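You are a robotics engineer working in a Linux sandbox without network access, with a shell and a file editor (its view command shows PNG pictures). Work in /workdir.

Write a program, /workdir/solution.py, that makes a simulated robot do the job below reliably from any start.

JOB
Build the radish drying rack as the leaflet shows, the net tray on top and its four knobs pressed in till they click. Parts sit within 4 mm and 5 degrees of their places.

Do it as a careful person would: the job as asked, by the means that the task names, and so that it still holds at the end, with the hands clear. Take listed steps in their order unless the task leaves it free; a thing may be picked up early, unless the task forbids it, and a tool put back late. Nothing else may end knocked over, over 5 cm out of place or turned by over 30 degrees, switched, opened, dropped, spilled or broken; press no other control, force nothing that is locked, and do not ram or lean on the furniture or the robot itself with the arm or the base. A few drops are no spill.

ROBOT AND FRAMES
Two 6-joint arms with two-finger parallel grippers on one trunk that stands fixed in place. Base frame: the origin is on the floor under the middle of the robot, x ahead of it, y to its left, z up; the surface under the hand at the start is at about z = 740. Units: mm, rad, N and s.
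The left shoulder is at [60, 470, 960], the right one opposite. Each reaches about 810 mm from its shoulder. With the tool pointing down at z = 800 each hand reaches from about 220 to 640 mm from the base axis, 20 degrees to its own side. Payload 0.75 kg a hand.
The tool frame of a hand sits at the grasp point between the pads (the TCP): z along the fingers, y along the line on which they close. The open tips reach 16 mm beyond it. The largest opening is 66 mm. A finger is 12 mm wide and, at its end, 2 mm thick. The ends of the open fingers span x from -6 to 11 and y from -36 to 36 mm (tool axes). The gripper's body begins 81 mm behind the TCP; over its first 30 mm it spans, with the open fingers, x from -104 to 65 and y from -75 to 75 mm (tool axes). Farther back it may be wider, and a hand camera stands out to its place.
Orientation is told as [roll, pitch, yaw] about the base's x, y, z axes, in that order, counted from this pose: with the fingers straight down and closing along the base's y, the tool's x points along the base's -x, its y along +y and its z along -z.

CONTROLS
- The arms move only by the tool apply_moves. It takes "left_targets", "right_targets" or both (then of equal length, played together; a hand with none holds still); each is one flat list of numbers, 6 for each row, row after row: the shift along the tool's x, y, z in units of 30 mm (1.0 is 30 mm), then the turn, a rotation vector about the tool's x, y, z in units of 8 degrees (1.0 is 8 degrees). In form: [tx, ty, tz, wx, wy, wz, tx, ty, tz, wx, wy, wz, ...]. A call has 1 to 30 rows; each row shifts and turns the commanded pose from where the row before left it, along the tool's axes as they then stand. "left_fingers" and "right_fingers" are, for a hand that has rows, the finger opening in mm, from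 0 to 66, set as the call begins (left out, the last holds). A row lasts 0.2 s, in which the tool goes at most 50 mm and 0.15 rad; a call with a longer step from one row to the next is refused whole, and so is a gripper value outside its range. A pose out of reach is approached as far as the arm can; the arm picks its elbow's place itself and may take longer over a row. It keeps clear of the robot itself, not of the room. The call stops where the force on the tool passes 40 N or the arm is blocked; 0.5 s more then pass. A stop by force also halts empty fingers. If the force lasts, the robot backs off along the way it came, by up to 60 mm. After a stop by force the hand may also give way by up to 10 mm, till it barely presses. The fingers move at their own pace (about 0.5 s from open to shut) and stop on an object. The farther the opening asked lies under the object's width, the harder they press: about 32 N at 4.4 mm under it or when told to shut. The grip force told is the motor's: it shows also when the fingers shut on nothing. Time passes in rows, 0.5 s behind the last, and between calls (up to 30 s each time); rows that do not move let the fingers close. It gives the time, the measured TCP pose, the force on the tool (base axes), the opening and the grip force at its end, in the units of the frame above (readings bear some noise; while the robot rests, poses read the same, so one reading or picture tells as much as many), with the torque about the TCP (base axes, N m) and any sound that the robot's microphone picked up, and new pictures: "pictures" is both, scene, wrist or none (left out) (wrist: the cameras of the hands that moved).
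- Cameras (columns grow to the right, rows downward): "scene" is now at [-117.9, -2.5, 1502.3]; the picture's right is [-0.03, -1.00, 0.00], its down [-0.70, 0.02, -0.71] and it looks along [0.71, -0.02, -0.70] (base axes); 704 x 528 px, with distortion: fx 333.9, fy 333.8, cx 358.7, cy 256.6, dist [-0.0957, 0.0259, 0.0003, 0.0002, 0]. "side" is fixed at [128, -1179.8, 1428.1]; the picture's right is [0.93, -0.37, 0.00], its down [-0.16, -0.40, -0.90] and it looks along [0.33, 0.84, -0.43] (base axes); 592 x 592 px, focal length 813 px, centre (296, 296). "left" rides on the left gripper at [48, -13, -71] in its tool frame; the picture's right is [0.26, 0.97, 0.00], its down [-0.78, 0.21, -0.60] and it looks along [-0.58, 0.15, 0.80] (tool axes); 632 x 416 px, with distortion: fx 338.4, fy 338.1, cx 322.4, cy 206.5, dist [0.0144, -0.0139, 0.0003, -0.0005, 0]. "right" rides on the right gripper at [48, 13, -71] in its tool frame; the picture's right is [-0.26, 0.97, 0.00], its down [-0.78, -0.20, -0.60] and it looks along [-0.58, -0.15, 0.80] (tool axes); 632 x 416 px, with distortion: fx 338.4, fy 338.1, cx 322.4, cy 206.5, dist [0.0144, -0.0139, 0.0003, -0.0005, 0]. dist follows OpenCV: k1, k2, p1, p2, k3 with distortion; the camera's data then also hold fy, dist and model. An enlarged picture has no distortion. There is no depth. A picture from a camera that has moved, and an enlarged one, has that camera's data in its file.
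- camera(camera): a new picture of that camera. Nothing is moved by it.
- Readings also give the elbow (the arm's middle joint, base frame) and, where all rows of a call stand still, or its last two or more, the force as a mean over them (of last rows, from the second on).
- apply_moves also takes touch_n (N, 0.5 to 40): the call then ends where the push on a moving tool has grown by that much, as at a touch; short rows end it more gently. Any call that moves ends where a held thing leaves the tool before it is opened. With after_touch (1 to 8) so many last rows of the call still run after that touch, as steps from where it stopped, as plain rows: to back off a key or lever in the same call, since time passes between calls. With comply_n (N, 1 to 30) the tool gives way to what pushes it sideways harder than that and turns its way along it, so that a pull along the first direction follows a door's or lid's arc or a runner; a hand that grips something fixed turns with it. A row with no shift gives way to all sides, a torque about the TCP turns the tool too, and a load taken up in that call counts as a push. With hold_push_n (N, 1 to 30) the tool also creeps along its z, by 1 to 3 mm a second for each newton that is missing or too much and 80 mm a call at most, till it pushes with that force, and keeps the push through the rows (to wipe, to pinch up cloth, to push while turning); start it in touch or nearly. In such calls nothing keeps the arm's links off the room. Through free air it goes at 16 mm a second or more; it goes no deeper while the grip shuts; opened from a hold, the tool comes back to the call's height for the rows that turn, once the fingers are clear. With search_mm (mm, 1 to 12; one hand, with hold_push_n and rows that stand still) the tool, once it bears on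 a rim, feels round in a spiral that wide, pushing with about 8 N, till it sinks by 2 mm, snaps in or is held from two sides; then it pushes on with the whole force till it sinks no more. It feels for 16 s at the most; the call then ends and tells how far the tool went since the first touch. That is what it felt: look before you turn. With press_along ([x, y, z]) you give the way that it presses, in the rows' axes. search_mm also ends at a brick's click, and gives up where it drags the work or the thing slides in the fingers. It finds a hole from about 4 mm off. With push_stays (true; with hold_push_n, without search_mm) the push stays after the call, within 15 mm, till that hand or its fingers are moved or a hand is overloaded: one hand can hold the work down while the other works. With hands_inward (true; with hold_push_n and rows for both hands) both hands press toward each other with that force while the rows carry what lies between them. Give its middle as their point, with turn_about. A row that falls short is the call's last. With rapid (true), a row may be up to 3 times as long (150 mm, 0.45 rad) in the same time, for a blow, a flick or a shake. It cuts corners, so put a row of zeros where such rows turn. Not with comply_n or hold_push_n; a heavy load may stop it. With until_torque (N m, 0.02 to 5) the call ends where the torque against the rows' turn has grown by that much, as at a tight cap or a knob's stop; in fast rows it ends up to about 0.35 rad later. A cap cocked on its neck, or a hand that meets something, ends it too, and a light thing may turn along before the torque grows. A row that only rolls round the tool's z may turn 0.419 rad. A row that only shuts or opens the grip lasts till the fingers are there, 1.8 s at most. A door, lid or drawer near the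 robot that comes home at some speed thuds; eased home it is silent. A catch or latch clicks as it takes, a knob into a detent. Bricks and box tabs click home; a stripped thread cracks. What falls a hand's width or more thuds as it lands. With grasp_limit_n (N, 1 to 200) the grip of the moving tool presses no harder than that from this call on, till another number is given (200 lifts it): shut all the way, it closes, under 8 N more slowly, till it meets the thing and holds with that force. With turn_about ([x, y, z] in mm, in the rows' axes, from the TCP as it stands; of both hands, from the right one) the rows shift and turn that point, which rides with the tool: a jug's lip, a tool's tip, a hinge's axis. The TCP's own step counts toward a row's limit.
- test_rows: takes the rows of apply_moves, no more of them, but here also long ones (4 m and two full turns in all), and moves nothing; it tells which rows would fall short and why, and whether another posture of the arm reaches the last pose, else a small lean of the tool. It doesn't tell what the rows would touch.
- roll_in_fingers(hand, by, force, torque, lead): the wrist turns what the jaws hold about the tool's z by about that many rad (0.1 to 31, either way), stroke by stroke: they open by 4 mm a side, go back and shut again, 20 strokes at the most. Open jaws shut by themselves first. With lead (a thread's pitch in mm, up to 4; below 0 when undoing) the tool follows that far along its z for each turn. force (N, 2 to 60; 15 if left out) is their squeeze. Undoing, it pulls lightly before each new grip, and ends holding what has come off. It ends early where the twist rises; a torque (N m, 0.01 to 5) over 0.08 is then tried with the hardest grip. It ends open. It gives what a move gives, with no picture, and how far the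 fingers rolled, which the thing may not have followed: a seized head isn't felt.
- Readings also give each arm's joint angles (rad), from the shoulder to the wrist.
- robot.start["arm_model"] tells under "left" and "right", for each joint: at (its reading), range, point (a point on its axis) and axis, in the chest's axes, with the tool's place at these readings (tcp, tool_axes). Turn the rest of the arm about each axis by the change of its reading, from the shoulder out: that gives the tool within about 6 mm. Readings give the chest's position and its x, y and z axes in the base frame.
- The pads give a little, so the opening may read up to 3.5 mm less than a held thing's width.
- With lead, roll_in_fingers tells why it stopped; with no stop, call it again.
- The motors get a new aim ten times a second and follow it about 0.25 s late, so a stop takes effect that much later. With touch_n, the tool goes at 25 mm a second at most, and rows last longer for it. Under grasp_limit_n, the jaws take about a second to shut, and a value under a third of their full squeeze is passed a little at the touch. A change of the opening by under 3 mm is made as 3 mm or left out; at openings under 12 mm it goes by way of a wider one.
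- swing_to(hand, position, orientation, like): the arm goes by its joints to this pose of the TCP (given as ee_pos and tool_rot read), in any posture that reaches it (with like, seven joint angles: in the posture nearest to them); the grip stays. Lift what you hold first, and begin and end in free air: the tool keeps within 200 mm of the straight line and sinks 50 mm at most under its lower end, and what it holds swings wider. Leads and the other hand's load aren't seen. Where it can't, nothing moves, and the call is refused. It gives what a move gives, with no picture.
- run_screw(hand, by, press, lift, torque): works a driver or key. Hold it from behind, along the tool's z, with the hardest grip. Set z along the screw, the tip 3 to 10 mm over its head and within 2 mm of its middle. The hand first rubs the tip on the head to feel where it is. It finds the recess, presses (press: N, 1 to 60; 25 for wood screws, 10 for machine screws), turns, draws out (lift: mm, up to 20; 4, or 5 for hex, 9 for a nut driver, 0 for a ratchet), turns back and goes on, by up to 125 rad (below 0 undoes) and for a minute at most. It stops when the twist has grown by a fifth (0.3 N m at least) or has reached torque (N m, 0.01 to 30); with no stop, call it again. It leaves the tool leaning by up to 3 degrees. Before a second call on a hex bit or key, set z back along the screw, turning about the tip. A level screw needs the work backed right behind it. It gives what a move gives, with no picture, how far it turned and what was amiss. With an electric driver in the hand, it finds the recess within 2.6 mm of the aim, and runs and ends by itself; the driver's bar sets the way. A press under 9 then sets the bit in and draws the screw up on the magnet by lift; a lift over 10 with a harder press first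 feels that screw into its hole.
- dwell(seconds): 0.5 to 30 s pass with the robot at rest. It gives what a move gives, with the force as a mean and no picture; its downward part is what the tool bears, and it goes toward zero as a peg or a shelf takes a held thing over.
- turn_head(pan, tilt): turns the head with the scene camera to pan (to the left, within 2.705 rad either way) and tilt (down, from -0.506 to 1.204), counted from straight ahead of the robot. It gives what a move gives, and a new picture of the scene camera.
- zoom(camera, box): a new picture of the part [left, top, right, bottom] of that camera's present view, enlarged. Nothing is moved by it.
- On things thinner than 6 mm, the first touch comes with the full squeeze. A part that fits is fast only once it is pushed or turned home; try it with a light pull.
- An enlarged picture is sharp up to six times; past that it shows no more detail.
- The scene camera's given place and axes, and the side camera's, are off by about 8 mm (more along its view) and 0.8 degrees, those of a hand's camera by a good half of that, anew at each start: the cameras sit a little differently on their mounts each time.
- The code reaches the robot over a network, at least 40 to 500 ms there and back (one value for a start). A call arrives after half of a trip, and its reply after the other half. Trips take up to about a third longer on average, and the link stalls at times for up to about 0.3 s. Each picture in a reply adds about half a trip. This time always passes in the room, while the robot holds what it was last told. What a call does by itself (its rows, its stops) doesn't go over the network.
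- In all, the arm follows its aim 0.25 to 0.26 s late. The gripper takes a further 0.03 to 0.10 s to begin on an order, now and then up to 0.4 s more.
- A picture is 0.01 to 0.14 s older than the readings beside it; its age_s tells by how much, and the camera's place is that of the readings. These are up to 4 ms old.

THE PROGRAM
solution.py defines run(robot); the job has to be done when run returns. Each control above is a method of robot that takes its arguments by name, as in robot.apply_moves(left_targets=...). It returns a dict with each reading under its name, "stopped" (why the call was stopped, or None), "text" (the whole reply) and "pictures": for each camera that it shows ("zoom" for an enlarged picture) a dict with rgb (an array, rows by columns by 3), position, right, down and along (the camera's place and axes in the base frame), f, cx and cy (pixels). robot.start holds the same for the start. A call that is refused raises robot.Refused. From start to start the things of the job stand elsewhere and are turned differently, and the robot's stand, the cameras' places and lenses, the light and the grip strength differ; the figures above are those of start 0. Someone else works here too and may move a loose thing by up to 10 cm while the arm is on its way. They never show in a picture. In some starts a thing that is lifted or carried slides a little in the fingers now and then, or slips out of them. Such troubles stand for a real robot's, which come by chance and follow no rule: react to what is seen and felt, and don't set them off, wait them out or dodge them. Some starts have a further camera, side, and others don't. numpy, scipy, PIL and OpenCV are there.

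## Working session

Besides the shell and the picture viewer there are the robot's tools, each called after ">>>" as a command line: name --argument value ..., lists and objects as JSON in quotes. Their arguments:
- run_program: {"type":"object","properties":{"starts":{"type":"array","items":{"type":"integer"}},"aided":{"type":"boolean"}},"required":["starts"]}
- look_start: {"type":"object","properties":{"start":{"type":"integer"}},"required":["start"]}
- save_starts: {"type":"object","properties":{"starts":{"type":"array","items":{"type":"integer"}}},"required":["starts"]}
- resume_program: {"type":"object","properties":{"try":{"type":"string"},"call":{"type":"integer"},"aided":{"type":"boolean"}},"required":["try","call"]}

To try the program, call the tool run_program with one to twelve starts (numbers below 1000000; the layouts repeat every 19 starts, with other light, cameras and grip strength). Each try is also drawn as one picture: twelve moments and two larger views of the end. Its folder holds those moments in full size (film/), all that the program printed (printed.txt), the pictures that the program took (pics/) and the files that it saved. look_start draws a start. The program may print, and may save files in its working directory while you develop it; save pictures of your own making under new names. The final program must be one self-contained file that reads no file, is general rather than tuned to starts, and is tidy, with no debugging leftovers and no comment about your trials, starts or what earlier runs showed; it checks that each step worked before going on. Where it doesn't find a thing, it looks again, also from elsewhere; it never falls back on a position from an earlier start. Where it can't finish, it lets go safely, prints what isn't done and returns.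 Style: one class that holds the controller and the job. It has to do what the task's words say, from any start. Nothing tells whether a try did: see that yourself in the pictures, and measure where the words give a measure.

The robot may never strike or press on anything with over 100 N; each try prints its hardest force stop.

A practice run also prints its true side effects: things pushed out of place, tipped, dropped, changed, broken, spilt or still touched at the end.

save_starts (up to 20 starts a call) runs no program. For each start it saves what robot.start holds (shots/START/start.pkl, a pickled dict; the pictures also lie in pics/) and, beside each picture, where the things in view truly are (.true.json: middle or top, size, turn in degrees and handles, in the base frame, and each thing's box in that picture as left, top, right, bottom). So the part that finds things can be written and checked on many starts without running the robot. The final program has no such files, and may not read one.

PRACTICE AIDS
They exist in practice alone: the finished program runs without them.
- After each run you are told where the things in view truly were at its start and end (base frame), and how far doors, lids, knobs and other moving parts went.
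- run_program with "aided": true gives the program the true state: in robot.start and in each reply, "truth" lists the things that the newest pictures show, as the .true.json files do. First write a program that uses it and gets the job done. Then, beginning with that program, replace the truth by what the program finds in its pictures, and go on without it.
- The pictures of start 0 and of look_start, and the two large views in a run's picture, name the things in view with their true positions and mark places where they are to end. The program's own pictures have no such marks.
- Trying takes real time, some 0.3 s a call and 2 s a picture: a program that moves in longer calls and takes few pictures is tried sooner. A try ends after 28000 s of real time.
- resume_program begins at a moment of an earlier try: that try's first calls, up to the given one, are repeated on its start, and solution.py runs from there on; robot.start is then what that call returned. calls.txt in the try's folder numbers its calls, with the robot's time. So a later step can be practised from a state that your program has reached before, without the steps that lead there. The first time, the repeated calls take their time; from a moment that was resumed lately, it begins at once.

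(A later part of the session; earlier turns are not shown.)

```bash
cd /workdir && cat src/h_job.py | sed -n 420,800p
```

```text
            if drop > 0.5:
                aside = unit(aside) * min(np.linalg.norm(aside), slant * drop)
                self.slide(arm, point, here + aside - drop * UP, 12, 0.5, CAUTION * (1 if slant > 0.3 else 3))
            if arm.force[2] > limit:
                self.send(arm, [arm.aim] * 4)
            if arm.force[2] > limit:
                break
        return carry(arm.hand.T, point) - goal

    def bear(self, arm, force):
        """Bears down on what the hand has met; the command shifts as the soft joints give, so the hand stays put."""
        motion = jacobian(arm.q)[:3]
        shift = -force * motion @ (motion[2] / STIFFNESS)
        self.send(arm, [shifted_aim(arm.aim, share * shift) for share in (0.3, 0.65, 1)])

    def lower(self, arm, seat, goal, play):
        """Brings the load gently down to goal in the seat's frame, if it is in line within play; tells if it sits."""
        thing = arm.held

        def target(height):
            return shifted(world(frame(goal, seat)), height * UP)

        def glide(heights, slant):
            inward = LEAD * unit((arm.shoulder - place_of(arm.hand)) * (1, 1, 0))
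            return self.glide(arm, carry(thing.T, foot(thing)), carry(target(0), foot(thing)) + inward, heights, slant)

        self.settle(arm, carry(thing.T, foot(thing)), carry(target(HOVER), foot(thing)), 4.0, 2)
        self.square_up(arm, target(HOVER) @ inverse(thing.T), (0.5, 0.5, 0.25) if thing.kind in TRAYS else 0.5)
        if seat is None:
            glide((22, 15, 10, 6, 3, 1, -1, -3), 0.4)
            return True
        loosely = thing.kind == "post" and seat.kind in TRAYS
        if loosely:
            self.send(arm, [arm.aim] * 2, grasp_limit_n=1)
        glide((24, 20, 18, 16.5), 0.8)
        self.look(arm, seat)
        miss = glide((15.5, 14.3, 13), 0.6)
        if max(np.hypot(*miss[:2]), angle_between(world(thing)[:3, 2], target(0)[:3, 2])) > play:
            return False
        miss = glide((11, 9, 7, 5), 0.25)
        if loosely:
            return self.stroke(arm, frame(goal, seat))
        if miss[2] > 9 or glide((2.6, 0.5, 0.5), 0.1)[2] > 2.3:
            return False
        self.bear(arm, WEIGHTS[thing.kind] + 0.5)
        return True

    def stroke(self, arm, socket):
        """Slides a light grip straight down a post, which seats it and sets it upright; tells whether it stands so."""
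        post, points = arm.held, self.points(arm.held)
        self.check_hold(arm, self.hand_view(arm))
        if (place_of(post) - place_of(socket))[2] > 7.5:
            return False
        self.glide(arm, carry(post.T, grip_on(post)), carry(world(socket), grip_on(post)), (2.6, 0.5), 0.1)
        aside = np.zeros(3)
        for length, care in ((15, 10), (6, 3), (3, 1), (1.5, 0.2), (1.5, 0.1), (1.5, 0.1)):
            grip, lowest = carry(post.T, grip_on(post)), self.reach(arm, shifted(arm.hand.T, -(length + 2) * UP))
            if clearance(arm, lowest, points, opening_for(post)) > 1:
                self.slide(arm, grip, carry(arm.hand.T, grip) + aside - length * UP, 1.5, 0.5, care * CAUTION)
                if self.see_lean(arm, socket) < UPRIGHT:
                    return True
                aside = carry(world(socket), grip_on(post)) - carry(world(post), grip_on(post))
        arm.fumbled = True
        raise RuntimeError("a post does not stand upright")

    def draw_out(self, arm, seat, goal):
        """Lifts the load straight up till it is clear of its seat."""
        if arm.held:
            height = (world(arm.held) - world(frame(goal, seat)))[2, 3]
            self.lift(arm, carry(arm.held.T, foot(arm.held)), HOVER - height)
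            self.set_fingers(arm, 0)

    def leave(self, arm, seat, goal):
        """Leaves the load at goal, a pose in the frame of seat (None: on the table), and checks that it sits there."""
        thing = arm.held
        for attempt in range(6):
            arm.slack, hold, points = np.eye(4), thing.T, self.points(thing)
            play, whim = PLAYS[thing.kind] * (1 + 0.09 * attempt), 0.7 * (self.setbacks + attempt // 2)
            T = best_leaving(arm, thing.kind, hold, world(frame(goal, seat)), points, whim)[1]
            if T is None:
                raise RuntimeError(f"the {thing.kind} cannot be set down as it is held")
            goal = inverse(world(frame(np.eye(4), seat))) @ T @ hold
            self.travel(arm, vantage(arm, T, points))
            self.look(arm, seat)
            seated = False
            try:
                seated = angle_between(hold[:3, 2], thing.T[:3, 2]) < 5 and self.lower(arm, seat, goal, play)
            finally:
                if not seated:
                    self.draw_out(arm, seat, goal)
            if seated:
                break
        else:
            arm.fumbled = thing.kind not in TRAYS
            raise RuntimeError(f"the {thing.kind} does not go into its place")
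        self.release(arm, seat, goal)
        self.look(arm, thing, 4.0)
        off, lean = inverse(goal) @ thing.T, {"post": 4, "knob": 8}.get(thing.kind, 2)
        if seat and (np.linalg.norm(off[:3, 3]) > 3 or angle_between(off[:3, 2], UP) > lean):
            attach(thing, None)
        elif seat and seat.kind in TRAYS:
            self.setbacks = 0

    def move(self, plan, seat, goal):
        """Takes the plan's thing, unless it is in the hand already, and leaves it at goal."""
        if plan.cost == np.inf:
            raise RuntimeError("a part cannot be brought to its place")
        arm, thing = plan.arm, plan.thing
        self.make_way(arm)
        if not arm.held:
            self.missed.append(place_of(thing))
            if not self.seize(arm, thing, plan.hold):
                return
            self.missed.pop()
            self.lift(arm, carry(thing.T, foot(thing)), HOVER)
            if self.check_hold(arm, self.hand_view(arm)) < 0.15:
                arm.fumbled = True
                raise RuntimeError(f"the {thing.kind} lies askew in the {arm.name} hand")
        self.leave(arm, seat, goal)

    def press(self, knob):
        """Presses a knob down with the shut fingers, ever harder, till it clicks."""
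        points, options = self.points(knob), []
        for arm, tilt in itertools.product(self.arms, range(0, 57, 8)):
            arm.slack = np.eye(4)
            top = carry(world(knob), KNOB_HEAD * UP)
            poses = [pose(top) @ spin @ pose(turn=leaning(0, tilt)) @ pose(-FINGERTIP) for spin in SPINS]
            cost, T = best_station(arm, poses, points, None, 0.7 * self.setbacks)
            options.append((cost + tilt / 25 + np.linalg.norm(place_of(arm.hand) - top) / 2000, arm, T))
        _, arm, T = min(options, key=lambda option: option[0])
        if T is None:
            raise RuntimeError("a knob cannot be reached from above")
        self.make_way(arm)
        self.travel(arm, shifted(T, HOVER * UP), opening=30)
        self.look(arm, knob, 2.0)
        self.set_fingers(arm, 0)
        top = carry(world(knob), KNOB_HEAD * UP)
        self.slide(arm, FINGERTIP, top + 5 * UP, 4)
        self.settle(arm, FINGERTIP, top + 2 * UP, 1.0)
        aims, motion, trim = [arm.aim], jacobian(arm.q), np.zeros(3)
        for push in np.arange(4, 52, 3.5):
            aims.append(aims[0] - push * motion[2] / STIFFNESS[1] + np.linalg.inv(motion)[:, :3] @ trim)
            self.send(arm, aims[-1:])
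            trim += 0.7 * (top - carry(arm.hand.T, FINGERTIP)) * (1, 1, 0)
            if self.snapped or arm.force[2] > 35.5:
                break
        self.send(arm, aims[::-1])
        self.lift(arm, FINGERTIP, HOVER)
        if not self.snapped:
            raise RuntimeError("a knob does not click")
        self.snapped, self.setbacks = False, 0

    # ------------------------------------------------------------ building

    def loose(self, kind):
        """The parts of a kind that are not in the rack: one that is in a hand, or else all."""
        held = of_kind([arm.held for arm in self.arms if arm.held], kind)
        return held or [thing for thing in of_kind(self.things, kind) if lineage(thing)[-1].kind != TRAYS[0]]

    def choose_site(self, base, knob_cost):
        """A pose for the rack that both arms reach well, if possible where its base stands now."""
        knobs, trays = self.loose("knob"), of_kind(self.things, *TRAYS)
        around = np.r_[self.fence, skins(of_kind(self.things, "board", *TRAYS[1:]))]
        around = around[np.unique(np.round(around[:, :2] / 6), axis=0, return_index=True)[1]]
        options = [(0.0, base.T)] + [(1.5, T) for T in SITES]
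        options = [(cost + site_cost(self.arms, T, around), T) for cost, T in options]
        ways = {tray.kind: takings(self.arms, tray, self.points(tray, *knobs)) for tray in trays}
        points, best = self.points(*knobs, *trays), (np.inf, None)
        for cost, T in sorted(options, key=lambda option: option[0]):
            if cost >= best[0]:
                break
            track = sweep(base.T, T, 20)
            cost += sum(knob_cost for knob in knobs if in_the_way(track, skins([knob]), 12))
            if cost >= best[0] or in_the_way(track, around, 8):
                continue
            for more in building_costs(self.arms, T, {k: ways[k] for k in TRAYS[T is base.T:]}, points):
                cost += max(0, more - 3)
                if cost >= best[0]:
                    break
            else:
                best = (cost, T)
        if best[1] is None:
            raise RuntimeError("there is no room for the rack")
        return best[1]

    def free_spots(self, thing, later):
        """Spots on the table for a thing: in reach, in view and clear of the present and the later things."""
        others, eye = [other for other in self.things + later if other is not thing], place_of(self.lens)
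        spots = PLAN[::5, ::5][~grown(~self.table, 50)[::5, ::5]]
        room = KDTree(obstacles(others, self.fence)[:, :2]).query(spots)[0]
        spots = np.c_[spots, np.full(len(spots), TABLE_Z)]
        seen = cast(others, eye, unit(spots + 10 * UP - eye))[3] < 0
        reach = np.min([np.linalg.norm((spots - arm.shoulder)[:, :2], axis=1) for arm in self.arms], axis=0)
        edge, way = KDTree(PLAN[~self.table]).query(spots[:, :2])[0], np.linalg.norm(spots - place_of(thing), axis=1)
        order = np.abs(reach - 400) / 100 + 100 / (room + 1) + 70 / edge + way / 400
        spots = [spots[k] for k in np.argsort(order) if room[k] > 45 and seen[k] and reach[k] < 620]
        while spots:
            yield spots[0]
            spots = [spot for spot in spots if np.linalg.norm(spot - spots[0]) > 90]

    def lay_aside(self, thing, goals, later, cost):
        """Lays a post or knob where it can be taken to a goal at less than this cost, among the later things."""
        now, then = self.points(thing), obstacles([other for other in later if other is not thing], self.fence)
        ways = takings(self.arms, thing, now, makeshift=True)
        for T in (T for spot in self.free_spots(thing, later) for T in resting_poses(thing.kind, spot)):
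            plan = best_move(ways, T, now)
            onward = takings(self.arms, part(thing.kind, T), then) if plan.cost < np.inf else []
            if any(best_move(onward, goal, then).cost < cost for goal in goals):
                self.move(plan, None, T)
                return True
        return False

    def put_back(self, arm):
        """Leaves a hand's load out of the way: a post in a board, a tray where it was, or else on a free spot."""
        thing, points = arm.held, self.points(arm.held)
        spots, posts = list(self.free_spots(thing, [])), skins(of_kind(self.things, "post"))
        poses = [T for spot in spots for T in resting_poses(thing.kind, spot)]
        poses += [set_down(thing.kind, pose(spot) @ spin @ pose(turn=world(thing)[:3, :3]))
                  for spot in spots for spin in SPINS[::3]]
        if thing.kind in TRAYS:
            poses = [T for T in [thing.origin] + poses if gap_around(T, points) > 3]
        options = [(None, T) for T in poses]
        if thing.kind == "post" and self.setbacks <= PATIENCE:
            options[:0] = [(board, pose(hole)) for board in of_kind(self.things, "board") for hole in HOLES
                           if np.linalg.norm(posts - carry(world(board), hole), axis=1).min() > 20]
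        for seat, goal in options:
            if best_leaving(arm, thing.kind, thing.T, world(frame(goal, seat)), points)[0] < np.inf:
                return self.leave(arm, seat, goal)
        raise RuntimeError(f"there is no place to put the {thing.kind} down")

    def clear_site(self):
        """Lays aside one knob or stray post that the rack would cover, hide or put out of reach; tells if it did."""
        base, eye = of_kind(self.things, TRAYS[0])[0], place_of(self.lens)
        track = [part(TRAYS[0], T) for T in sweep(base.T, self.site, 40)[1:-1]]
        for thing in list(self.awkward):
            built = rack(self.site, len(TRAYS) - (thing.kind == "post"))
            later = built + track + of_kind(self.things, "board", "knob")
            goals = [world(built[-1]) @ pose(corner) for corner in CORNERS]
            points = obstacles([other for other in later if other is not thing], self.fence)
            hidden = cast(built, eye, unit(place_of(thing) - eye)[None])[3][0] >= 0
            ways = [] if hidden else takings(self.arms, thing, points)
            if any(best_move(ways, goal, points).cost < FAIR_COST + 1 for goal in goals):
                self.awkward.remove(thing)
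            elif self.lay_aside(thing, goals, later, FAIR_COST):
                return True
        return False

    def set_base(self, base):
        """Slides the drip tray to where the rack can be built; at full reach it is too heavy to lift."""
        self.site = self.choose_site(base, np.inf)
        if self.site is base.T:
            return
        points = self.points(base)
        plan = best_slide(takings(self.arms, base, points), self.site, points)
        if plan.cost == np.inf:
            raise RuntimeError("the drip tray cannot be brought to its place")
        arm, self.surveyed = plan.arm, False
        self.make_way(arm)
        self.seize(arm, base, plan.hold)
        try:
            track = [T @ inverse(base.T) for T in sweep(world(base), self.site, 7)]
            self.drive(arm, [self.reach(arm, shifted(T, 3 * UP)) for T in track])
            self.settle(arm, TCP, track[-1][:3, 3], 1.5, 2)
        finally:
            self.release(arm, None, pose((*place_of(base)[:2], TABLE_Z), about_z(bearing(world(base)[:, 0]))))

    def delay(self, thing, shoulder):
        """Orders posts or knobs: stray ones first, then those that bar the way, then the nearest; missed ones last."""
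        place = place_of(thing)
        barring = any(np.linalg.norm(place_of(other) - place) < 130 for other in self.awkward)
        misses = sum(np.linalg.norm(other - place) < 15 for other in self.missed)
        return np.linalg.norm(place - shoulder) + 1000 * (thing.parent is not None) - 150 * barring + 800 * misses

    def fill_corner(self, tray, corners):
        """Puts a post or knob into one of these corners of a tray, or lays one ready for that."""
        kind, options = fastener(tray), []
        for corner in corners:
            goal = pose(corner + KNOB_PROUD * (kind == "knob") * UP)
            shoulder = self.arms[not any(corner is left for left in ordered_corners(tray)[:2])].shoulder
            for thing in sorted(self.loose(kind), key=lambda t: self.delay(t, shoulder)):
                plan = self.plan(thing, world(tray) @ goal)
                if plan.cost < FAIR_COST:
                    return self.move(plan, tray, goal)
                options.append((plan, goal))
        if not options:
            raise RuntimeError(f"a {kind} is not to be found")
        plan, goal = min(options, key=lambda option: option[0].cost)
        goals = [world(tray) @ pose(corner) for corner in corners]
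        for thing in self.loose(kind) if plan.cost > FAIR_COST + 3 else []:
            if self.lay_aside(thing, goals, self.things, min(plan.cost - 2, 2 * FAIR_COST)):
                return
        self.move(plan, tray, goal)

    def stack(self, below):
        """Sets the next tray on the four posts."""
        tray = self.loose(TRAYS[TRAYS.index(below.kind) + 1])[0]
        self.move(self.plan(tray, world(below) @ pose(TIER * UP)), below, pose(TIER * UP))
        self.surveyed &= tray.parent is None

    def fasten(self, tray, seats):
        """Presses the next knob that stands in the top tray; tells whether one was waiting."""
        self.clicked &= {k for k, knob in enumerate(seats) if knob}
        for k, knob in enumerate(seats):
            if knob and k not in self.clicked:
                self.press(knob)
                self.clicked.add(k)
                self.surveyed &= len(self.clicked) < len(seats)
                return True
        return False

    def advance(self):
        """Does the next thing that the leaflet asks for; tells whether anything was left to do."""
        if not self.calibrated:
            self.calibrate()
        if not self.surveyed:
            self.survey()
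        base = of_kind(self.things, TRAYS[0])[0]
        built, top = family(self.things, base), top_tray(self.things, base)
        tier, corners = TRAYS.index(top.kind), ordered_corners(top)
        seats = [standing_in(built, top, corner) for corner in corners]
        empty = [corner for corner, thing in zip(corners, seats) if not thing]
        if len(built) == 1 and (self.site is None or not same_stand(self.site, world(base))):
            self.site = self.choose_site(base, 0.3)
        settled = len(built) > 1 or same_stand(self.site, world(base))
        self.site = world(base) if settled else self.site
        self.step = min(1 + 2 * tier + (not empty), len(STEPS) - 1) if settled else 0
        due = STEPS[self.step][1]
        for arm in self.arms:
            if arm.held:
                if arm.held.kind != due or not empty and due == "knob" or arm.fumbled or self.setbacks > 2:
                    self.put_back(arm)
                    return True
                break
        else:
            if self.fasten(top, seats) if due == "knob" else self.clear_site():
                return True
        if not settled:
            self.set_base(base)
        elif empty:
            self.fill_corner(top, empty)
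            self.surveyed &= due == "knob" or not all(standing_in(self.things, top, corner) for corner in corners)
        elif due in TRAYS:
            self.stack(top)
        else:
            return False
        return True

    def get_clear(self):
        """Opens the empty hands and takes the arms away."""
        for arm in self.arms:
            if not arm.held and arm.width < 27:
                self.set_fingers(arm, 40)
        self.park(*self.arms)

    def work(self):
        """Builds the rack; after each trouble it looks at everything again."""
        trouble, troubles = "it takes too many steps", (RuntimeError, ValueError, LookupError, self.robot.Refused)
        for _ in range(70):
            try:
                if self.setbacks and not self.surveyed:
                    self.get_clear()
                if not self.advance():
                    print("The rack is built and its four knobs have clicked.")
                    return
            except troubles as error:
                self.surveyed, self.setbacks = False, self.setbacks + 1
                if self.setbacks > PATIENCE:
                    trouble = error
                    break
        for arm in self.arms * 2:
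            with contextlib.suppress(*troubles):
                if arm.held:
                    self.put_back(arm)
        with contextlib.suppress(*troubles):
            self.get_clear()
        print(f"Not done: {', '.join(name for name, _ in STEPS[self.step:])} ({trouble}).")


def run(robot):
    RackBuilder(robot).work()
```

```bash
cd /workdir && cat src/g_plans.py src/f_room.py
```

```text
# ---------------------------------------------------------------- grips and plans

BACK_OFF, HOVER = 45.0, 30.0
SPINS = [pose(turn=about_z(angle)) for angle in np.radians(np.arange(0, 360, 15))]
TCP, FINGERTIP = np.zeros(3), np.array([6, 0, 16.2])
FAIR_COST = 5.0
DICE = np.random.default_rng(0)


def alike(kind, T):
    """The poses in which a part looks as it does at T."""
    return [T @ spin for spin in (SPINS[::12] if kind in TRAYS else SPINS)]


def pinch(place, heading, tilt, room):
    """The hand that pinches at place and reaches no farther than room below it; tilt in degrees."""
    R = leaning(heading, tilt)
    corner = max(-R[2, 0] * (x - 1.5) for x in (-5, 9))
    return pose(place, R) @ pose((-1.5, 0, -max(2.0, 16.2 + (room - corner) / R[2, 2])))


def opening_for(load):
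    """How wide the fingers open round a load that has its pose in the hand."""
    if load.kind in TRAYS:
        return 28.0
    return min(66.0, 2 * np.abs(carry(load.T, SKINS[load.kind])[:, 1]).max() + (19 if load.kind == "post" else 13))


def grasps(thing, makeshift):
    """Ways to take a thing where it is: for each, its cost and the hand poses that give the same hold.

    Makeshift ways pinch a knob askew or by one end; they serve only to lay it elsewhere.
    """
    T, kind = world(thing), thing.kind
    if kind in TRAYS:
        walls = [((x, 68 * s, WALL_TOP), 0, (x / 40) ** 2) for s in (-1, 1) for x in (0, -30, 30, -60, 60)]
        walls += [((110 * s, y, WALL_TOP), np.pi / 2, 0.6 + (y / 40) ** 2) for s in (-1, 1) for y in (0, -30, 30)]
        return [(cost + abs(tilt) / 40, [T @ pinch(place, heading + flip, tilt, WALL_TOP - FLOOR_TOP - 3)])
                for place, heading, cost in walls for flip in (0, np.pi) for tilt in (0, 12, -12, 24, -24, 36, -33, 44)]
    if is_lying(thing):
        ways = [(0, 0, 9.5 if kind == "knob" else 42, tilt)
                for tilt in (-38, -33, -25, -12, 0, 12, 25, 33, 39, 45, 50, 54)]
        if kind == "knob" and makeshift:
            ways += [(FAIR_COST, skew, 9.5 if abs(skew) < 60 else 3.7, tilt)
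                     for skew in range(-75, 91, 15) if skew for tilt in (0, 25, 39, 45, 50)]
            ways += [(FAIR_COST, 0, middle, tilt) for middle in (3, 15) for tilt in (39, 43, 47, 51)]
        axis, room = bearing(T[:, 2]), WIDTHS[kind] / 2 - 2.2
        return [(cost, [pinch(carry(T, middle * UP), axis + np.radians(skew) + flip, tilt, room)])
                for cost, skew, middle, tilt in ways for flip in (0, np.pi)]
    height = 9.5 if kind == "knob" else 46
    T = T if T[2, 2] > 0 else T @ pose(KNOB_HEAD * UP, TOOL_DOWN)
    return [(abs(tilt - 20) / 40, [T @ spin @ pinch(height * UP, 0, tilt, height - 2.2) for spin in SPINS])
            for tilt in (0, 10, 18, 26, 34, 42, 50, -20, -35)]


def posture_cost(q):
    """Grows near the joints' limits and with a twisted wrist."""
    room = np.minimum(q - JOINT_LOW, JOINT_HIGH - q)
    return (0.06 / (room + 0.04) + 200 * (0.035 - room).clip(0)).sum() + 0.3 * abs(q[3]) + 0.05 * abs(q[5])


def best_station(arm, poses, points, load, whim=0.0):
    """Of the hand poses for taking or leaving a load, the cheapest that can be come to and left: (cost, pose).

    With some whim it is not always the same one.
    """
    reachable, opening = [], opening_for(load) if load else 0
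    for T in poses:
        if T[2, 2] > 0.25 or np.linalg.norm(T[:3, 3] - arm.shoulder) > 800:
            continue
        joints = []
        for P in (T, shifted(T, HOVER * UP), T @ pose(-BACK_OFF * UP)):
            joints.append(joints_for(arm, P, 0.012))
            if joints[-1] is None:
                break
        else:
            strain = max(0.0, (shoulder_load(joints[0], load) - EASY_LOAD) / 700) ** 2
            glare = 4 * max(0.0, (T @ arm.camera.T)[2, 2] + 0.25)  # a camera that looks upward sees little
            reachable.append((max(map(posture_cost, joints)) + strain + glare + whim * DICE.random(), T, joints))
    best = (np.inf, None)
    for cost, T, (at, above, behind) in sorted(reachable, key=lambda r: r[0]):
        if cost >= best[0]:
            break
        gap = clearance(arm, at, points, opening, low=True)
        if gap > 3:
            gap = min(gap, clearance(arm, behind, points, opening), clearance(arm, above, points, opening) + 3)
        if gap > 3:
            best = min(best, (cost + max(0.0, 12 / gap - 0.6), T), key=lambda b: b[0])
    return best


def best_leaving(arm, kind, hold, goal, points, whim=0.0):
    """The cheapest hand pose for leaving a part at goal, given its pose in the hand: (cost, pose)."""
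    return best_station(arm, [T @ inverse(hold) for T in alike(kind, goal)], points, part(kind, hold), whim)


def vantage(arm, T, points):
    """The hand pose above T from which the camera sees where the load is to go; drawn back for a slanting post."""
    above = shifted(T, HOVER * UP)
    camera = above @ arm.camera.T
    _, down, ahead = carry(inverse(camera), (T @ arm.held.T)[:3, 3])
    behind = shifted(above, 1.3 * min(0, down + 0.55 * ahead) * unit(camera[:3, 2] * (1, 1, 0)))
    q = joints_for(arm, behind) if arm.held.kind == "post" else None
    return above if q is None or clearance(arm, q, points, arm.width, arm.held) < 6 else behind


def takings(arms, thing, points, makeshift=False):
    """The ways to take a thing that are open among these points, each with cost, arm and hold; the cheapest first."""
    holders = [arm for arm in arms if arm.held is thing]
    ways = [SimpleNamespace(cost=0.0, thing=thing, arm=arm, hold=thing.T) for arm in holders]
    for (cost, poses), arm in itertools.product([] if holders else grasps(thing, makeshift), arms):
        more, T = best_station(arm, poses, points, part(thing.kind, inverse(poses[0]) @ world(thing)))
        if T is not None:
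            ways.append(SimpleNamespace(cost=cost + more, thing=thing, arm=arm, hold=inverse(T) @ world(thing)))
    return sorted(ways, key=lambda way: way.cost)


def best_move(ways, goal, points, whim=0.0):
    """Of the ways to take a thing, the cheapest for leaving it at goal; with some whim, not always the same one."""
    best = SimpleNamespace(cost=np.inf)
    for way in ways:
        cost = way.cost + whim * DICE.random()
        if cost < best.cost:
            cost += best_leaving(way.arm, way.thing.kind, way.hold, goal, points)[0]
        if cost < best.cost:
            best = SimpleNamespace(**vars(way) | {"cost": cost})
    return best


def gap_around(T, points):
    """How far the points stay, seen from above, from a tray at T."""
    beyond = np.abs(carry(inverse(T), points)[:, :2]) - SHAPES[TRAYS[0]].high[:2]
    return np.linalg.norm(beyond.clip(0), axis=1).min(initial=1000)


def sweep(start, goal, step):
    """The poses of a tray that slides from start to goal by the shorter turn, step mm apart at its corners."""
    turn = wrap(2 * (bearing(goal[:, 0]) - bearing(start[:, 0]))) / 2
    shift = goal[:3, 3] - start[:3, 3]
    count = int((np.linalg.norm(shift) + 130 * abs(turn)) / step) + 2
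    return [pose(start[:3, 3] + share * shift, about_z(share * turn) @ start[:3, :3])
            for share in np.linspace(0, 1, count)]


def in_the_way(poses, points, gap):
    """Whether a tray that goes through these poses comes nearer to the points than gap, and than it starts."""
    gaps = [gap_around(T, points) for T in poses]
    return min(gaps) < min(gap, gaps[0] - 0.5) or gaps[-1] < gap


def best_slide(ways, goal, points):
    """Of the ways to take a tray, the cheapest for sliding it to goal."""
    best = SimpleNamespace(cost=np.inf)
    for way in ways:
        cost = way.cost
        for T in sweep(world(way.thing), goal, 50)[:0:-1]:
            if cost < best.cost:
                more = best_station(way.arm, [T @ inverse(way.hold)], points, part(way.thing.kind, way.hold))[0]
                cost = max(cost, way.cost + more)
        if cost < best.cost:
            best = SimpleNamespace(**vars(way) | {"cost": cost})
    return best


def site_cost(arms, T, points):
    """How awkward it is to build the rack at T among these points."""
    corners, gap = carry(T, CORNERS), gap_around(T, points)
    reach = np.min([np.linalg.norm((corners - arm.shoulder)[:, :2], axis=1) for arm in arms], axis=0).max()
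    if gap < 8 or reach > 690:
        return np.inf
    return max(0, reach - 590) / 25 + max(0, 390 - corners[:, 0].min()) / 30 + max(0, 70 / gap - 1.5)


def building_costs(arms, T, ways, points):
    """The costs of bringing each tray, given the ways to take it, and each knob to a rack at T."""
    built = rack(T, len(TRAYS))
    for kind in TRAYS[::-1]:
        level = built.index(of_kind(built, kind)[0])
        if kind in ways:
            bring = best_move if level else best_slide
            yield bring(ways[kind], world(built[level]), np.r_[points, skins(built[:level])]).cost
    hold = inverse(pinch(9.5 * UP, 0, 65, 9))
    for corner in CORNERS:
        goal = world(built[-1]) @ pose(corner)
        yield min(best_leaving(arm, "knob", hold, goal, np.r_[points, skins(built)])[0] for arm in arms)


def same_stand(A, B):
    """Whether trays at these poses stand alike."""
    return np.abs(np.sort(carry(A, CORNERS), 0) - np.sort(carry(B, CORNERS), 0)).max() < 15


def ordered_corners(tray):
    """A tray's corners, the two on the left first and of each two the far one first."""
    corners = sorted(CORNERS, key=lambda corner: -carry(world(tray), corner)[1])
    return [corner for two in (corners[:2], corners[2:])
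            for corner in sorted(two, key=lambda corner: -carry(world(tray), corner)[0])]


# ---------------------------------------------------------------- room to move

SAFE_GAP = 25.0
PLATFORM = np.array([(x, y, z) for y in range(-700, 701, 14)
                     for x, z in ((190, 790), (190, 820), (190, 850), (160, 850), (130, 850), (100, 850))], float)


def obstacles(things, fence):
    """Points that the arms keep clear of."""
    return np.concatenate([PLATFORM, fence, skins(things)])


def fence_round(cells):
    """Points that wall in these cells of the plan, as far as they lie at the back of the table."""
    rim = PLAN[cells & grown(~cells, CELL) & (PLAN[..., 0] > 600)][::3]
    return np.concatenate([np.c_[rim, np.full(len(rim), TABLE_Z + height)] for height in range(10, 280, 24)])


def clearance(arm, q, points, width, load=None, low=False):
    """The least gap from the arm at q and its load to the points or the table; if low, the tips may near the table."""
    T = hand_pose(arm, q)
    solids = [(solid, T) for solid in HAND_BODY]
    for side, finger in zip((-1, 1), arm.fingers):
        solids += [(solid, T @ pose((0, side * width / 2, 0))) for solid in finger.shape.solids]
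    gaps = [carry(P, edges)[..., 2].min() - TABLE_Z for (_, edges, _), P in solids]
    if low:
        gaps[len(HAND_BODY):] = [13 + 3.3 * gap for gap in gaps[len(HAND_BODY):]]
    if load is not None:
        solids.append((BOXES[load.kind], T @ load.T))
        gaps.append(carry(T @ load.T, SKINS[load.kind])[:, 2].min() - TABLE_Z)
    elbow, wrist = arm.shoulder + elbow_and_wrist(q)
    along = ((points - elbow) @ (wrist - elbow) / FOREARM ** 2).clip(0, 1)
    gaps.append(np.linalg.norm(points - elbow - np.outer(along, wrist - elbow), axis=1).min() - 45)
    points = points[np.linalg.norm(points - T[:3, 3], axis=1) < 280]
    if len(points):
        for (planes, _, _), P in solids:
            normals = planes[:, :3] @ P[:3, :3].T
            gaps.append((normals @ points.T + (planes[:, 3] - normals @ P[:3, 3])[:, None]).max(0).min())
    return min(gaps)


def raised(arm, q, level, pull):
    """The joints for the same hand, lifted to a level and drawn toward the shoulder, further if need be."""
    T = hand_pose(arm, q)
    inward = unit((arm.shoulder - T[:3, 3]) * (1, 1, 0))
    for more in range(0, 200, 30):
        found = joints_for(arm, shifted(T, max(0, level - T[2, 3]) * UP + (pull + more) * inward))
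        if found is not None:
            return found
    return q


def route(arm, goal, points):
    """A path of joint vectors to goal, as low and direct as the points allow; None if all would touch."""
    def gap(q):
        return clearance(arm, q, points, arm.width, arm.held)

    ends = [(hand_pose(arm, q)[:3, 3], gap(q)) for q in (arm.q, goal)]
    low = min(place[2] for place, _ in ends)
    detours = sorted(itertools.product(range(0, 361, 40), (0, 70, 140)), key=lambda d: d[0] + 1.3 * d[1])
    best, best_lack = None, 0.7 * SAFE_GAP
    for lift, pull in detours:
        stops = [arm.q] + [raised(arm, q, low + lift, pull) for q in (arm.q, goal)] + [goal]
        lack = 0.0
        for q in (q for a, b in zip(stops, stops[1:]) for q in joint_line(a, b, 22, eased=False)):
            place = hand_pose(arm, q)[:3, 3]
            wanted = min([SAFE_GAP] + [free + 0.2 * np.linalg.norm(place - end) - 3 for end, free in ends])
            found = gap(q)
            lack = max(lack, SAFE_GAP * (wanted - found) / max(wanted, 4.0))
            if lack >= best_lack:
                break
        if lack < best_lack:
            best, best_lack = stops, lack
        if lack <= 0:
            break
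    if best is None:
        return None
    step = 22 if arm.held and arm.held.kind not in TRAYS else 38  # a round part that falls at speed rolls far
    return [q for a, b in zip(best, best[1:]) if np.abs(a - b).max() > 1e-4 for q in joint_line(a, b, step)] + [goal]
```

```bash
cd /workdir && cat src/b_shapes.py | sed -n 1,127p; cat src/d_parts.py; cat my/a5.py; cat my/calls.py
```

```text
# ---------------------------------------------------------------- shapes

TABLE, BAMBOO, BROWN, BOARD, HOLE, METAL, NET, RED, DARK, ROOM = range(10)
COLOURS = np.array([(95, 118, 135), (175, 140, 85), (135, 90, 60), (88, 60, 48), (42, 24, 14),
                    (160, 160, 158), (55, 115, 70), (155, 40, 35), (36, 36, 36), (165, 162, 152)], float)


def lathe(profile, x=0.0, y=0.0):
    """Bands of a turned solid; the profile's (radius, z, material) run upward along its outside."""
    return [(x, y, r0, z0, r1, z1, m) for (r0, z0, m), (r1, z1, _) in zip(profile, profile[1:])]


def hull(corners, material):
    """A convex solid: its face planes, its edges and its material."""
    corners = np.array(corners, float)
    solid = ConvexHull(corners)
    planes, edges = solid.equations, []
    for face, neighbours in enumerate(solid.neighbors):
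        for k, other in enumerate(neighbours):
            if other > face and planes[face, :3] @ planes[other, :3] < 0.99:
                edges.append(corners[np.delete(solid.simplices[face], k)])
    return np.unique(planes.round(6), axis=0), np.array(edges), material


def block(xs, ys, zs, material):
    return hull(list(itertools.product(xs, ys, zs)), material)


def shape(bands=(), hulls=(), hidden=(), fine=()):
    """A shape of turned bands and convex solids; hidden solids give no edges, fine ones a few from near by."""
    bands = np.array(bands, float).reshape(-1, 7)
    rings = np.unique(np.r_[bands[:, :4], bands[:, [0, 1, 4, 5]]], axis=0)
    rings = rings[rings[:, 2] > 0]
    solids = [*hulls, *hidden, *fine]
    rim = np.c_[rings[:, 2], rings[:, 2], 0 * rings[:, 2]]
    extent = np.concatenate([rings[:, [0, 1, 3]] - rim, rings[:, [0, 1, 3]] + rim]
                            + [edges.reshape(-1, 3) for _, edges, _ in solids])
    lines, details = (np.concatenate([np.zeros((0, 2, 3))] + [solid[1] for solid in some]) for some in (hulls, fine))
    return SimpleNamespace(bands=bands, rings=rings, lines=lines, details=details, solids=solids,
                           low=extent.min(0), high=extent.max(0))


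def cast_shape(form, origin, rays):
    """Distance, material and normal where unit rays from origin first meet a shape."""
    count = len(rays)
    reach, material, normal = np.full(count, np.inf), np.zeros(count, int), np.zeros((count, 3))
    every = np.arange(count)

    def take(t, m, n):
        nearer = t < reach
        reach[nearer], material[nearer], normal[nearer] = t[nearer], m[nearer], n[nearer]

    if len(form.bands):
        x, y, r0, z0, r1, z1, kind = form.bands.T
        ox, oy, oz = origin[0] - x, origin[1] - y, origin[2] - z0
        dx, dy, dz = rays[:, :1], rays[:, 1:2], rays[:, 2:]
        flat = z0 == z1
        slope = (r1 - r0) / np.where(flat, 1, z1 - z0)
        radius = r0 + slope * oz
        a = dx * dx + dy * dy - (slope * dz) ** 2
        b = ox * dx + oy * dy - radius * slope * dz
        root = np.sqrt(b * b - a * (ox * ox + oy * oy - radius ** 2))
        t = np.where(flat, -oz / dz, (-b - np.sign(z1 - z0) * root) / a)
        px, py = ox + t * dx, oy + t * dy
        r = np.hypot(px, py)
        share = np.where(flat, (r - r0) / (r1 - r0), (oz + t * dz) / (z1 - z0))
        t = np.where((t > 0) & (share >= 0) & (share <= 1), t, np.inf)
        k = t.argmin(1)
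        out = (z1 - z0)[k] / r[every, k]
        take(t[every, k], kind[k].astype(int),
             unit(np.c_[px[every, k] * out, py[every, k] * out, (r0 - r1)[k]]))
    for planes, _, kind in form.solids:
        rate = rays @ planes[:, :3].T
        t = -(planes[:, :3] @ origin + planes[:, 3]) / rate
        entries = np.where(rate < 0, t, -np.inf)
        k = entries.argmax(1)
        entry = entries[every, k]
        hit = (entry > 0) & (entry < np.where(rate > 0, t, np.inf).min(1))
        take(np.where(hit, entry, np.inf), np.full(count, kind), planes[k, :3])
    return reach, material, normal


def cast(things, origin, rays):
    """As cast_shape for a whole scene on the table; also tells which thing is met (-1: none)."""
    with np.errstate(all="ignore"):
        reach = np.where(rays[:, 2] < 0, (TABLE_Z - 3 - origin[2]) / rays[:, 2], 1e6)
        material, normal = np.full(len(rays), TABLE), np.tile(UP, (len(rays), 1))
        owner = np.full(len(rays), -1)
        for number, thing in enumerate(things):
            T, form = world(thing), thing.shape
            start, local = carry(inverse(T), origin), rays @ T[:3, :3]
            a, b = (form.low - 0.1 - start) / local, (form.high + 0.1 - start) / local
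            near = np.flatnonzero(np.maximum(np.minimum(a, b).max(1), 0) < np.maximum(a, b).min(1))
            if len(near):
                t, m, n = cast_shape(form, start, local[near])
                nearer = t < np.where(owner[near] < 0, np.inf, reach[near])
                k = near[nearer]
                reach[k], material[k], owner[k] = t[nearer], m[nearer], number
                normal[k] = n[nearer] @ T[:3, :3].T
    return reach, material, normal, owner


def outline(form, eye, pitch):
    """Points and tangents along a shape's edges and silhouettes, pitch radians apart for the eye."""
    x, y, r0, z0, r1, z1, _ = form.bands[form.bands[:, 3] < form.bands[:, 5]].T
    ex, ey = eye[0] - x, eye[1] - y
    cosine = (r0 + (r1 - r0) / (z1 - z0) * (eye[2] - z0)) / np.maximum(np.hypot(ex, ey), 1e-6)
    lines = [form.lines]
    for side in (1, -1):
        phi = np.arctan2(ey, ex) + side * np.arccos(np.clip(cosine, -1, 1))
        ends = [np.c_[x + r * np.cos(phi), y + r * np.sin(phi), z] for r, z in ((r0, z0), (r1, z1))]
        lines.append(np.stack(ends, 1)[np.abs(cosine) < 1])
    spaced = [(line, pitch) for line in np.concatenate(lines)]
    spaced += [(line, 4 * pitch) for line in form.details if np.linalg.norm(eye) < 350]
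    points, tangents = [np.zeros((0, 3))], [np.zeros((0, 3))]
    for (a, b), gap in spaced:
        count = int(round(np.linalg.norm(b - a) / (gap * np.linalg.norm((a + b) / 2 - eye))))
        points.append(a + np.outer((np.arange(count) + 0.5) / max(count, 1), b - a))
        tangents.append(np.tile(unit(b - a), (count, 1)))
    for x, y, r, z in form.rings:
        count = max(6, int(3 * np.pi * r / (pitch * np.linalg.norm(eye - (x, y, z)))))
        phi = (np.arange(count) + 0.3) * 2 * np.pi / count
        points.append(np.c_[x + r * np.cos(phi), y + r * np.sin(phi), np.full(count, z)])
        tangents.append(np.c_[-np.sin(phi), np.cos(phi), np.zeros(count)])
    return np.concatenate(points), np.concatenate(tangents)


# ---------------------------------------------------------------- the kit

TRAY_HEIGHT, POST_BODY, PEG = 32.0, 58.0, 12.0
TIER = TRAY_HEIGHT + POST_BODY
WALL_TOP, FLOOR_TOP = 27.1, 7.7
POST_RADIUS, KNOB_RADIUS, KNOB_HEAD = 9.47, 11.65, 19.15
CORNERS = [np.array([x, y, TRAY_HEIGHT]) for x in (-110, 110) for y in (-68, 68)]
HOLES = [np.array([x, 0, 16.0]) for x in range(-120, 121, 48)]
FLOORS = {"drip tray": METAL, "slatted tray": BAMBOO, "net tray": NET}
TRAYS = list(FLOORS)
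COUNTS = {"post": 8, "knob": 4, "board": 2} | dict.fromkeys(TRAYS, 1)
WIDTHS = {"post": 2 * POST_RADIUS, "knob": 2 * KNOB_RADIUS} | dict.fromkeys(TRAYS, 8.0)
WEIGHTS = {"post": 0.15, "knob": 0.1} | dict.fromkeys(TRAYS, 2.0)  # N; the table bears the rest of the drip tray
LOWER_PEG = [(0, -11.8, BAMBOO), (4.7, -11.8, BAMBOO), (5.9, -10.6, BAMBOO)]


def tray_shape(floor):
    bush = [(0, 0, BROWN), (13.42, 0, BROWN), (13.42, 31.8, BROWN), (7.7, 31.8, BROWN),
            (6.15, 30.5, HOLE), (6.15, 18.8, HOLE), (0, 18.8, HOLE)]
    walls = [block((-101, 101), (y - 4, y + 4), (4.1, WALL_TOP), BAMBOO) for y in (-68, 68)]
    walls += [block((x - 4, x + 4), (-59, 59), (4.1, WALL_TOP), BAMBOO) for x in (-110, 110)]
    bands = [band for x, y, _ in CORNERS for band in lathe(bush, x, y)]
    if floor != BAMBOO:
        return shape(bands, walls + [block((-106, 106), (-64, 64), (4, FLOOR_TOP), floor)])
    slats = [block((x - 5.9, x + 5.9), (-64, 64), (4.85, FLOOR_TOP), floor) for x in 17.63 * np.arange(-5, 6)]
    return shape(bands, walls, fine=slats)


def post_shape():
    half = LOWER_PEG + [(5.9, 0, BAMBOO), (POST_RADIUS, 0, BAMBOO)]
    return shape(lathe(half + [(r, POST_BODY - z, m) for r, z, m in half[::-1]]))


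def knob_shape():
    head = [(5.9, 0), (10.9, 0), (KNOB_RADIUS, 3.6), (KNOB_RADIUS, 14.15), (9.05, KNOB_HEAD), (0, KNOB_HEAD)]
    return shape(lathe(LOWER_PEG + [(r, z, RED) for r, z in head]))


def board_shape():
    holes = [band for x, _, z in HOLES for band in lathe([(6.43, z + 0.05, HOLE), (0, z + 0.05, HOLE)], x)]
    return shape(holes, [block((-142, 142), (-20, 20), (0, 16), BOARD)])


def skin(form, pitch=7.0):
    """Points spread over a shape's edges and round faces."""
    points = [np.linspace(a, b, int(np.linalg.norm(b - a) / pitch) + 2) for a, b in [*form.lines, *form.details]]
    for x, y, r0, z0, r1, z1, _ in form.bands:
        for r, z in np.linspace((r0, z0), (r1, z1), int(abs(z1 - z0) / pitch) + 2):
            phi = np.linspace(0, 2 * np.pi, int(r) + 2)
            points.append(np.c_[x + r * np.cos(phi), y + r * np.sin(phi), np.full(len(phi), z)])
    points = np.concatenate(points)
    points = points[np.argsort(-points[:, 2], kind="stable")]
    return points[np.unique(np.round(points / 5), axis=0, return_index=True)[1]]


SHAPES = {kind: tray_shape(floor) for kind, floor in FLOORS.items()}
SHAPES.update({"post": post_shape(), "knob": knob_shape(), "board": board_shape()})
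SKINS = {kind: skin(form) for kind, form in SHAPES.items()}
SKINS["board"] = np.r_[SKINS["board"], [(x, y, 16) for x in range(-135, 136, 9) for y in (-14, -7, 0, 7, 14)]]
BOXES = {kind: block(*zip(form.low, form.high), DARK) for kind, form in SHAPES.items()}


def part(kind, T, parent=None):
    """A part; trays and boards have their origin underneath, posts and knobs above the lower peg."""
    return frame(T, parent, SHAPES[kind], kind=kind)


def of_kind(things, *kinds):
    return [thing for thing in things if thing.kind in kinds]


def skins(things):
    return np.concatenate([np.zeros((0, 3))] + [carry(world(thing), SKINS[thing.kind]) for thing in things])


def foot(thing):
    """The point of a part that meets its seat first."""
    return np.zeros(3) if thing.kind in TRAYS else -PEG * UP


def grip_on(post):
    """The point on the axis of a post in a hand at which it is held."""
    return inverse(post.T)[2, 3] * UP


def fastener(tray):
    """The kind of part that goes into a tray's corners."""
    return "knob" if tray.kind == TRAYS[-1] else "post"


def rack(T, tiers):
    """The parts of a rack that stands at T and is built up to so many trays, the top one last."""
    things = [part(TRAYS[0], T)]
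    for kind in TRAYS[1:tiers]:
        below = things[-1]
        things += [part("post", pose(corner), below) for corner in CORNERS] + [part(kind, pose(TIER * UP), below)]
    return things


def laid(place, heading):
    """The pose of a post or knob that lies with its top toward heading."""
    return pose(place, about_z(heading) @ about_y(np.pi / 2))


def resting_poses(kind, spot):
    """Poses in which a part lies at a spot on the table."""
    if kind in TRAYS:
        return [pose(spot, about_z(turn)) for turn in np.radians((90, 45, 135, 0))]
    return [laid(spot + WIDTHS[kind] / 2 * UP, heading) for heading in np.radians((180, 90, -90, 0))]


def set_down(kind, T):
    """The pose T, raised or lowered till the part touches the table."""
    return shifted(T, (TABLE_Z - carry(T, SKINS[kind])[:, 2].min()) * UP)


def top_tray(things, base):
    return max(of_kind(family(things, base), *TRAYS), key=lambda tray: TRAYS.index(tray.kind))


def standing_in(things, tray, corner):
    """The post or knob in a tray's corner, or None."""
    return next((t for t in things if t.parent is tray and np.linalg.norm(t.T[:3, 3] - corner) < 10), None)


def is_lying(thing):
    return abs(world(thing)[2, 2]) < 0.7


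def leeway(thing, shift, turn):
    """The spread of a thing that may have shifted and turned on what it rests on."""
    if not is_lying(thing):
        return spread((shift, shift, 0), (0, 0, turn))
    propped = abs(world(thing)[2, 2]) > 0.05
    return spread((0.6 * shift * propped, shift, shift), (4 * turn, 2 * turn * propped, 0))


import glob,re,collections,numpy as np
S=collections.defaultdict(list)
for f in sorted(glob.glob('runs/069*/dbg.txt')+glob.glob('runs/07*/dbg.txt')):
    cur=None
    for l in open(f):
        m=re.search(r'MOVE (\w+).* -> \S+ \S+ (\S+) .*tilt-in-hand (\d+)',l)
        if m:
            cur=None
            if m[1]=='post': cur=dict(f=f.split('/')[1],n=l.split()[0],z=float(m[2]),lean=[],fails=0,went=[]);S[int(m[3])].append(cur)
        if cur is None: continue
        m=re.search(r'LEAN (\S+) true (\S*).*went (\S+) (\S+) (\S+)',l)
        if m: cur['lean'].append(float(m[1]));cur['went'].append(np.hypot(float(m[3]),float(m[4])))
        if 'lower False' in l: cur['fails']+=1
for t,L in sorted(S.items()):
    L=[c for c in L if c['lean']]
    if not L: continue
    print(t,len(L),'first lean %.2f'%np.mean([c['lean'][0] for c in L]),'strokes',dict(collections.Counter(len(c['lean']) for c in L)),'fails',sum(c['fails'] for c in L),'went %.1f'%np.mean([c['went'][0] for c in L]),[(c['f'],c['lean'],np.round(c['went'],1).tolist()) for c in L if len(c['lean'])>2])
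import pickle,numpy as np,sys,glob
d,a,n0,n1=sys.argv[1:5]
log=pickle.load(open(glob.glob(f'/workdir/runs/{d}*')[0]+'/log.pkl','rb'))
for i in range(int(n0),int(n1)+1):
    nm,k,r=log[i]
    if a+'_ee_pos' not in r: continue
    T=np.reshape(k.get(a+'_targets',[]),(-1,6))
    print(i,nm[:5],len(T),'sum',np.round(T[:,:3].sum(0)*30,1),k.get(a+'_fingers'),k.get('grasp_limit_n'),'|',r['t'],r[a+'_ee_pos'],np.round(np.degrees(r[a+'_tool_rot']),1),'w',r[a+'_gripper_width'],r[a+'_gripper_force'],'F',r[a+'_ft_force'],r['stopped'],r.get('heard'))
    if r.get('truth') and len(sys.argv)>5: print('    ',[(t['name'][:6],t['centre'],t['tilt']) for t in r['truth'] if 'tray' in t['name'] or t['centre'][2]>850])
```

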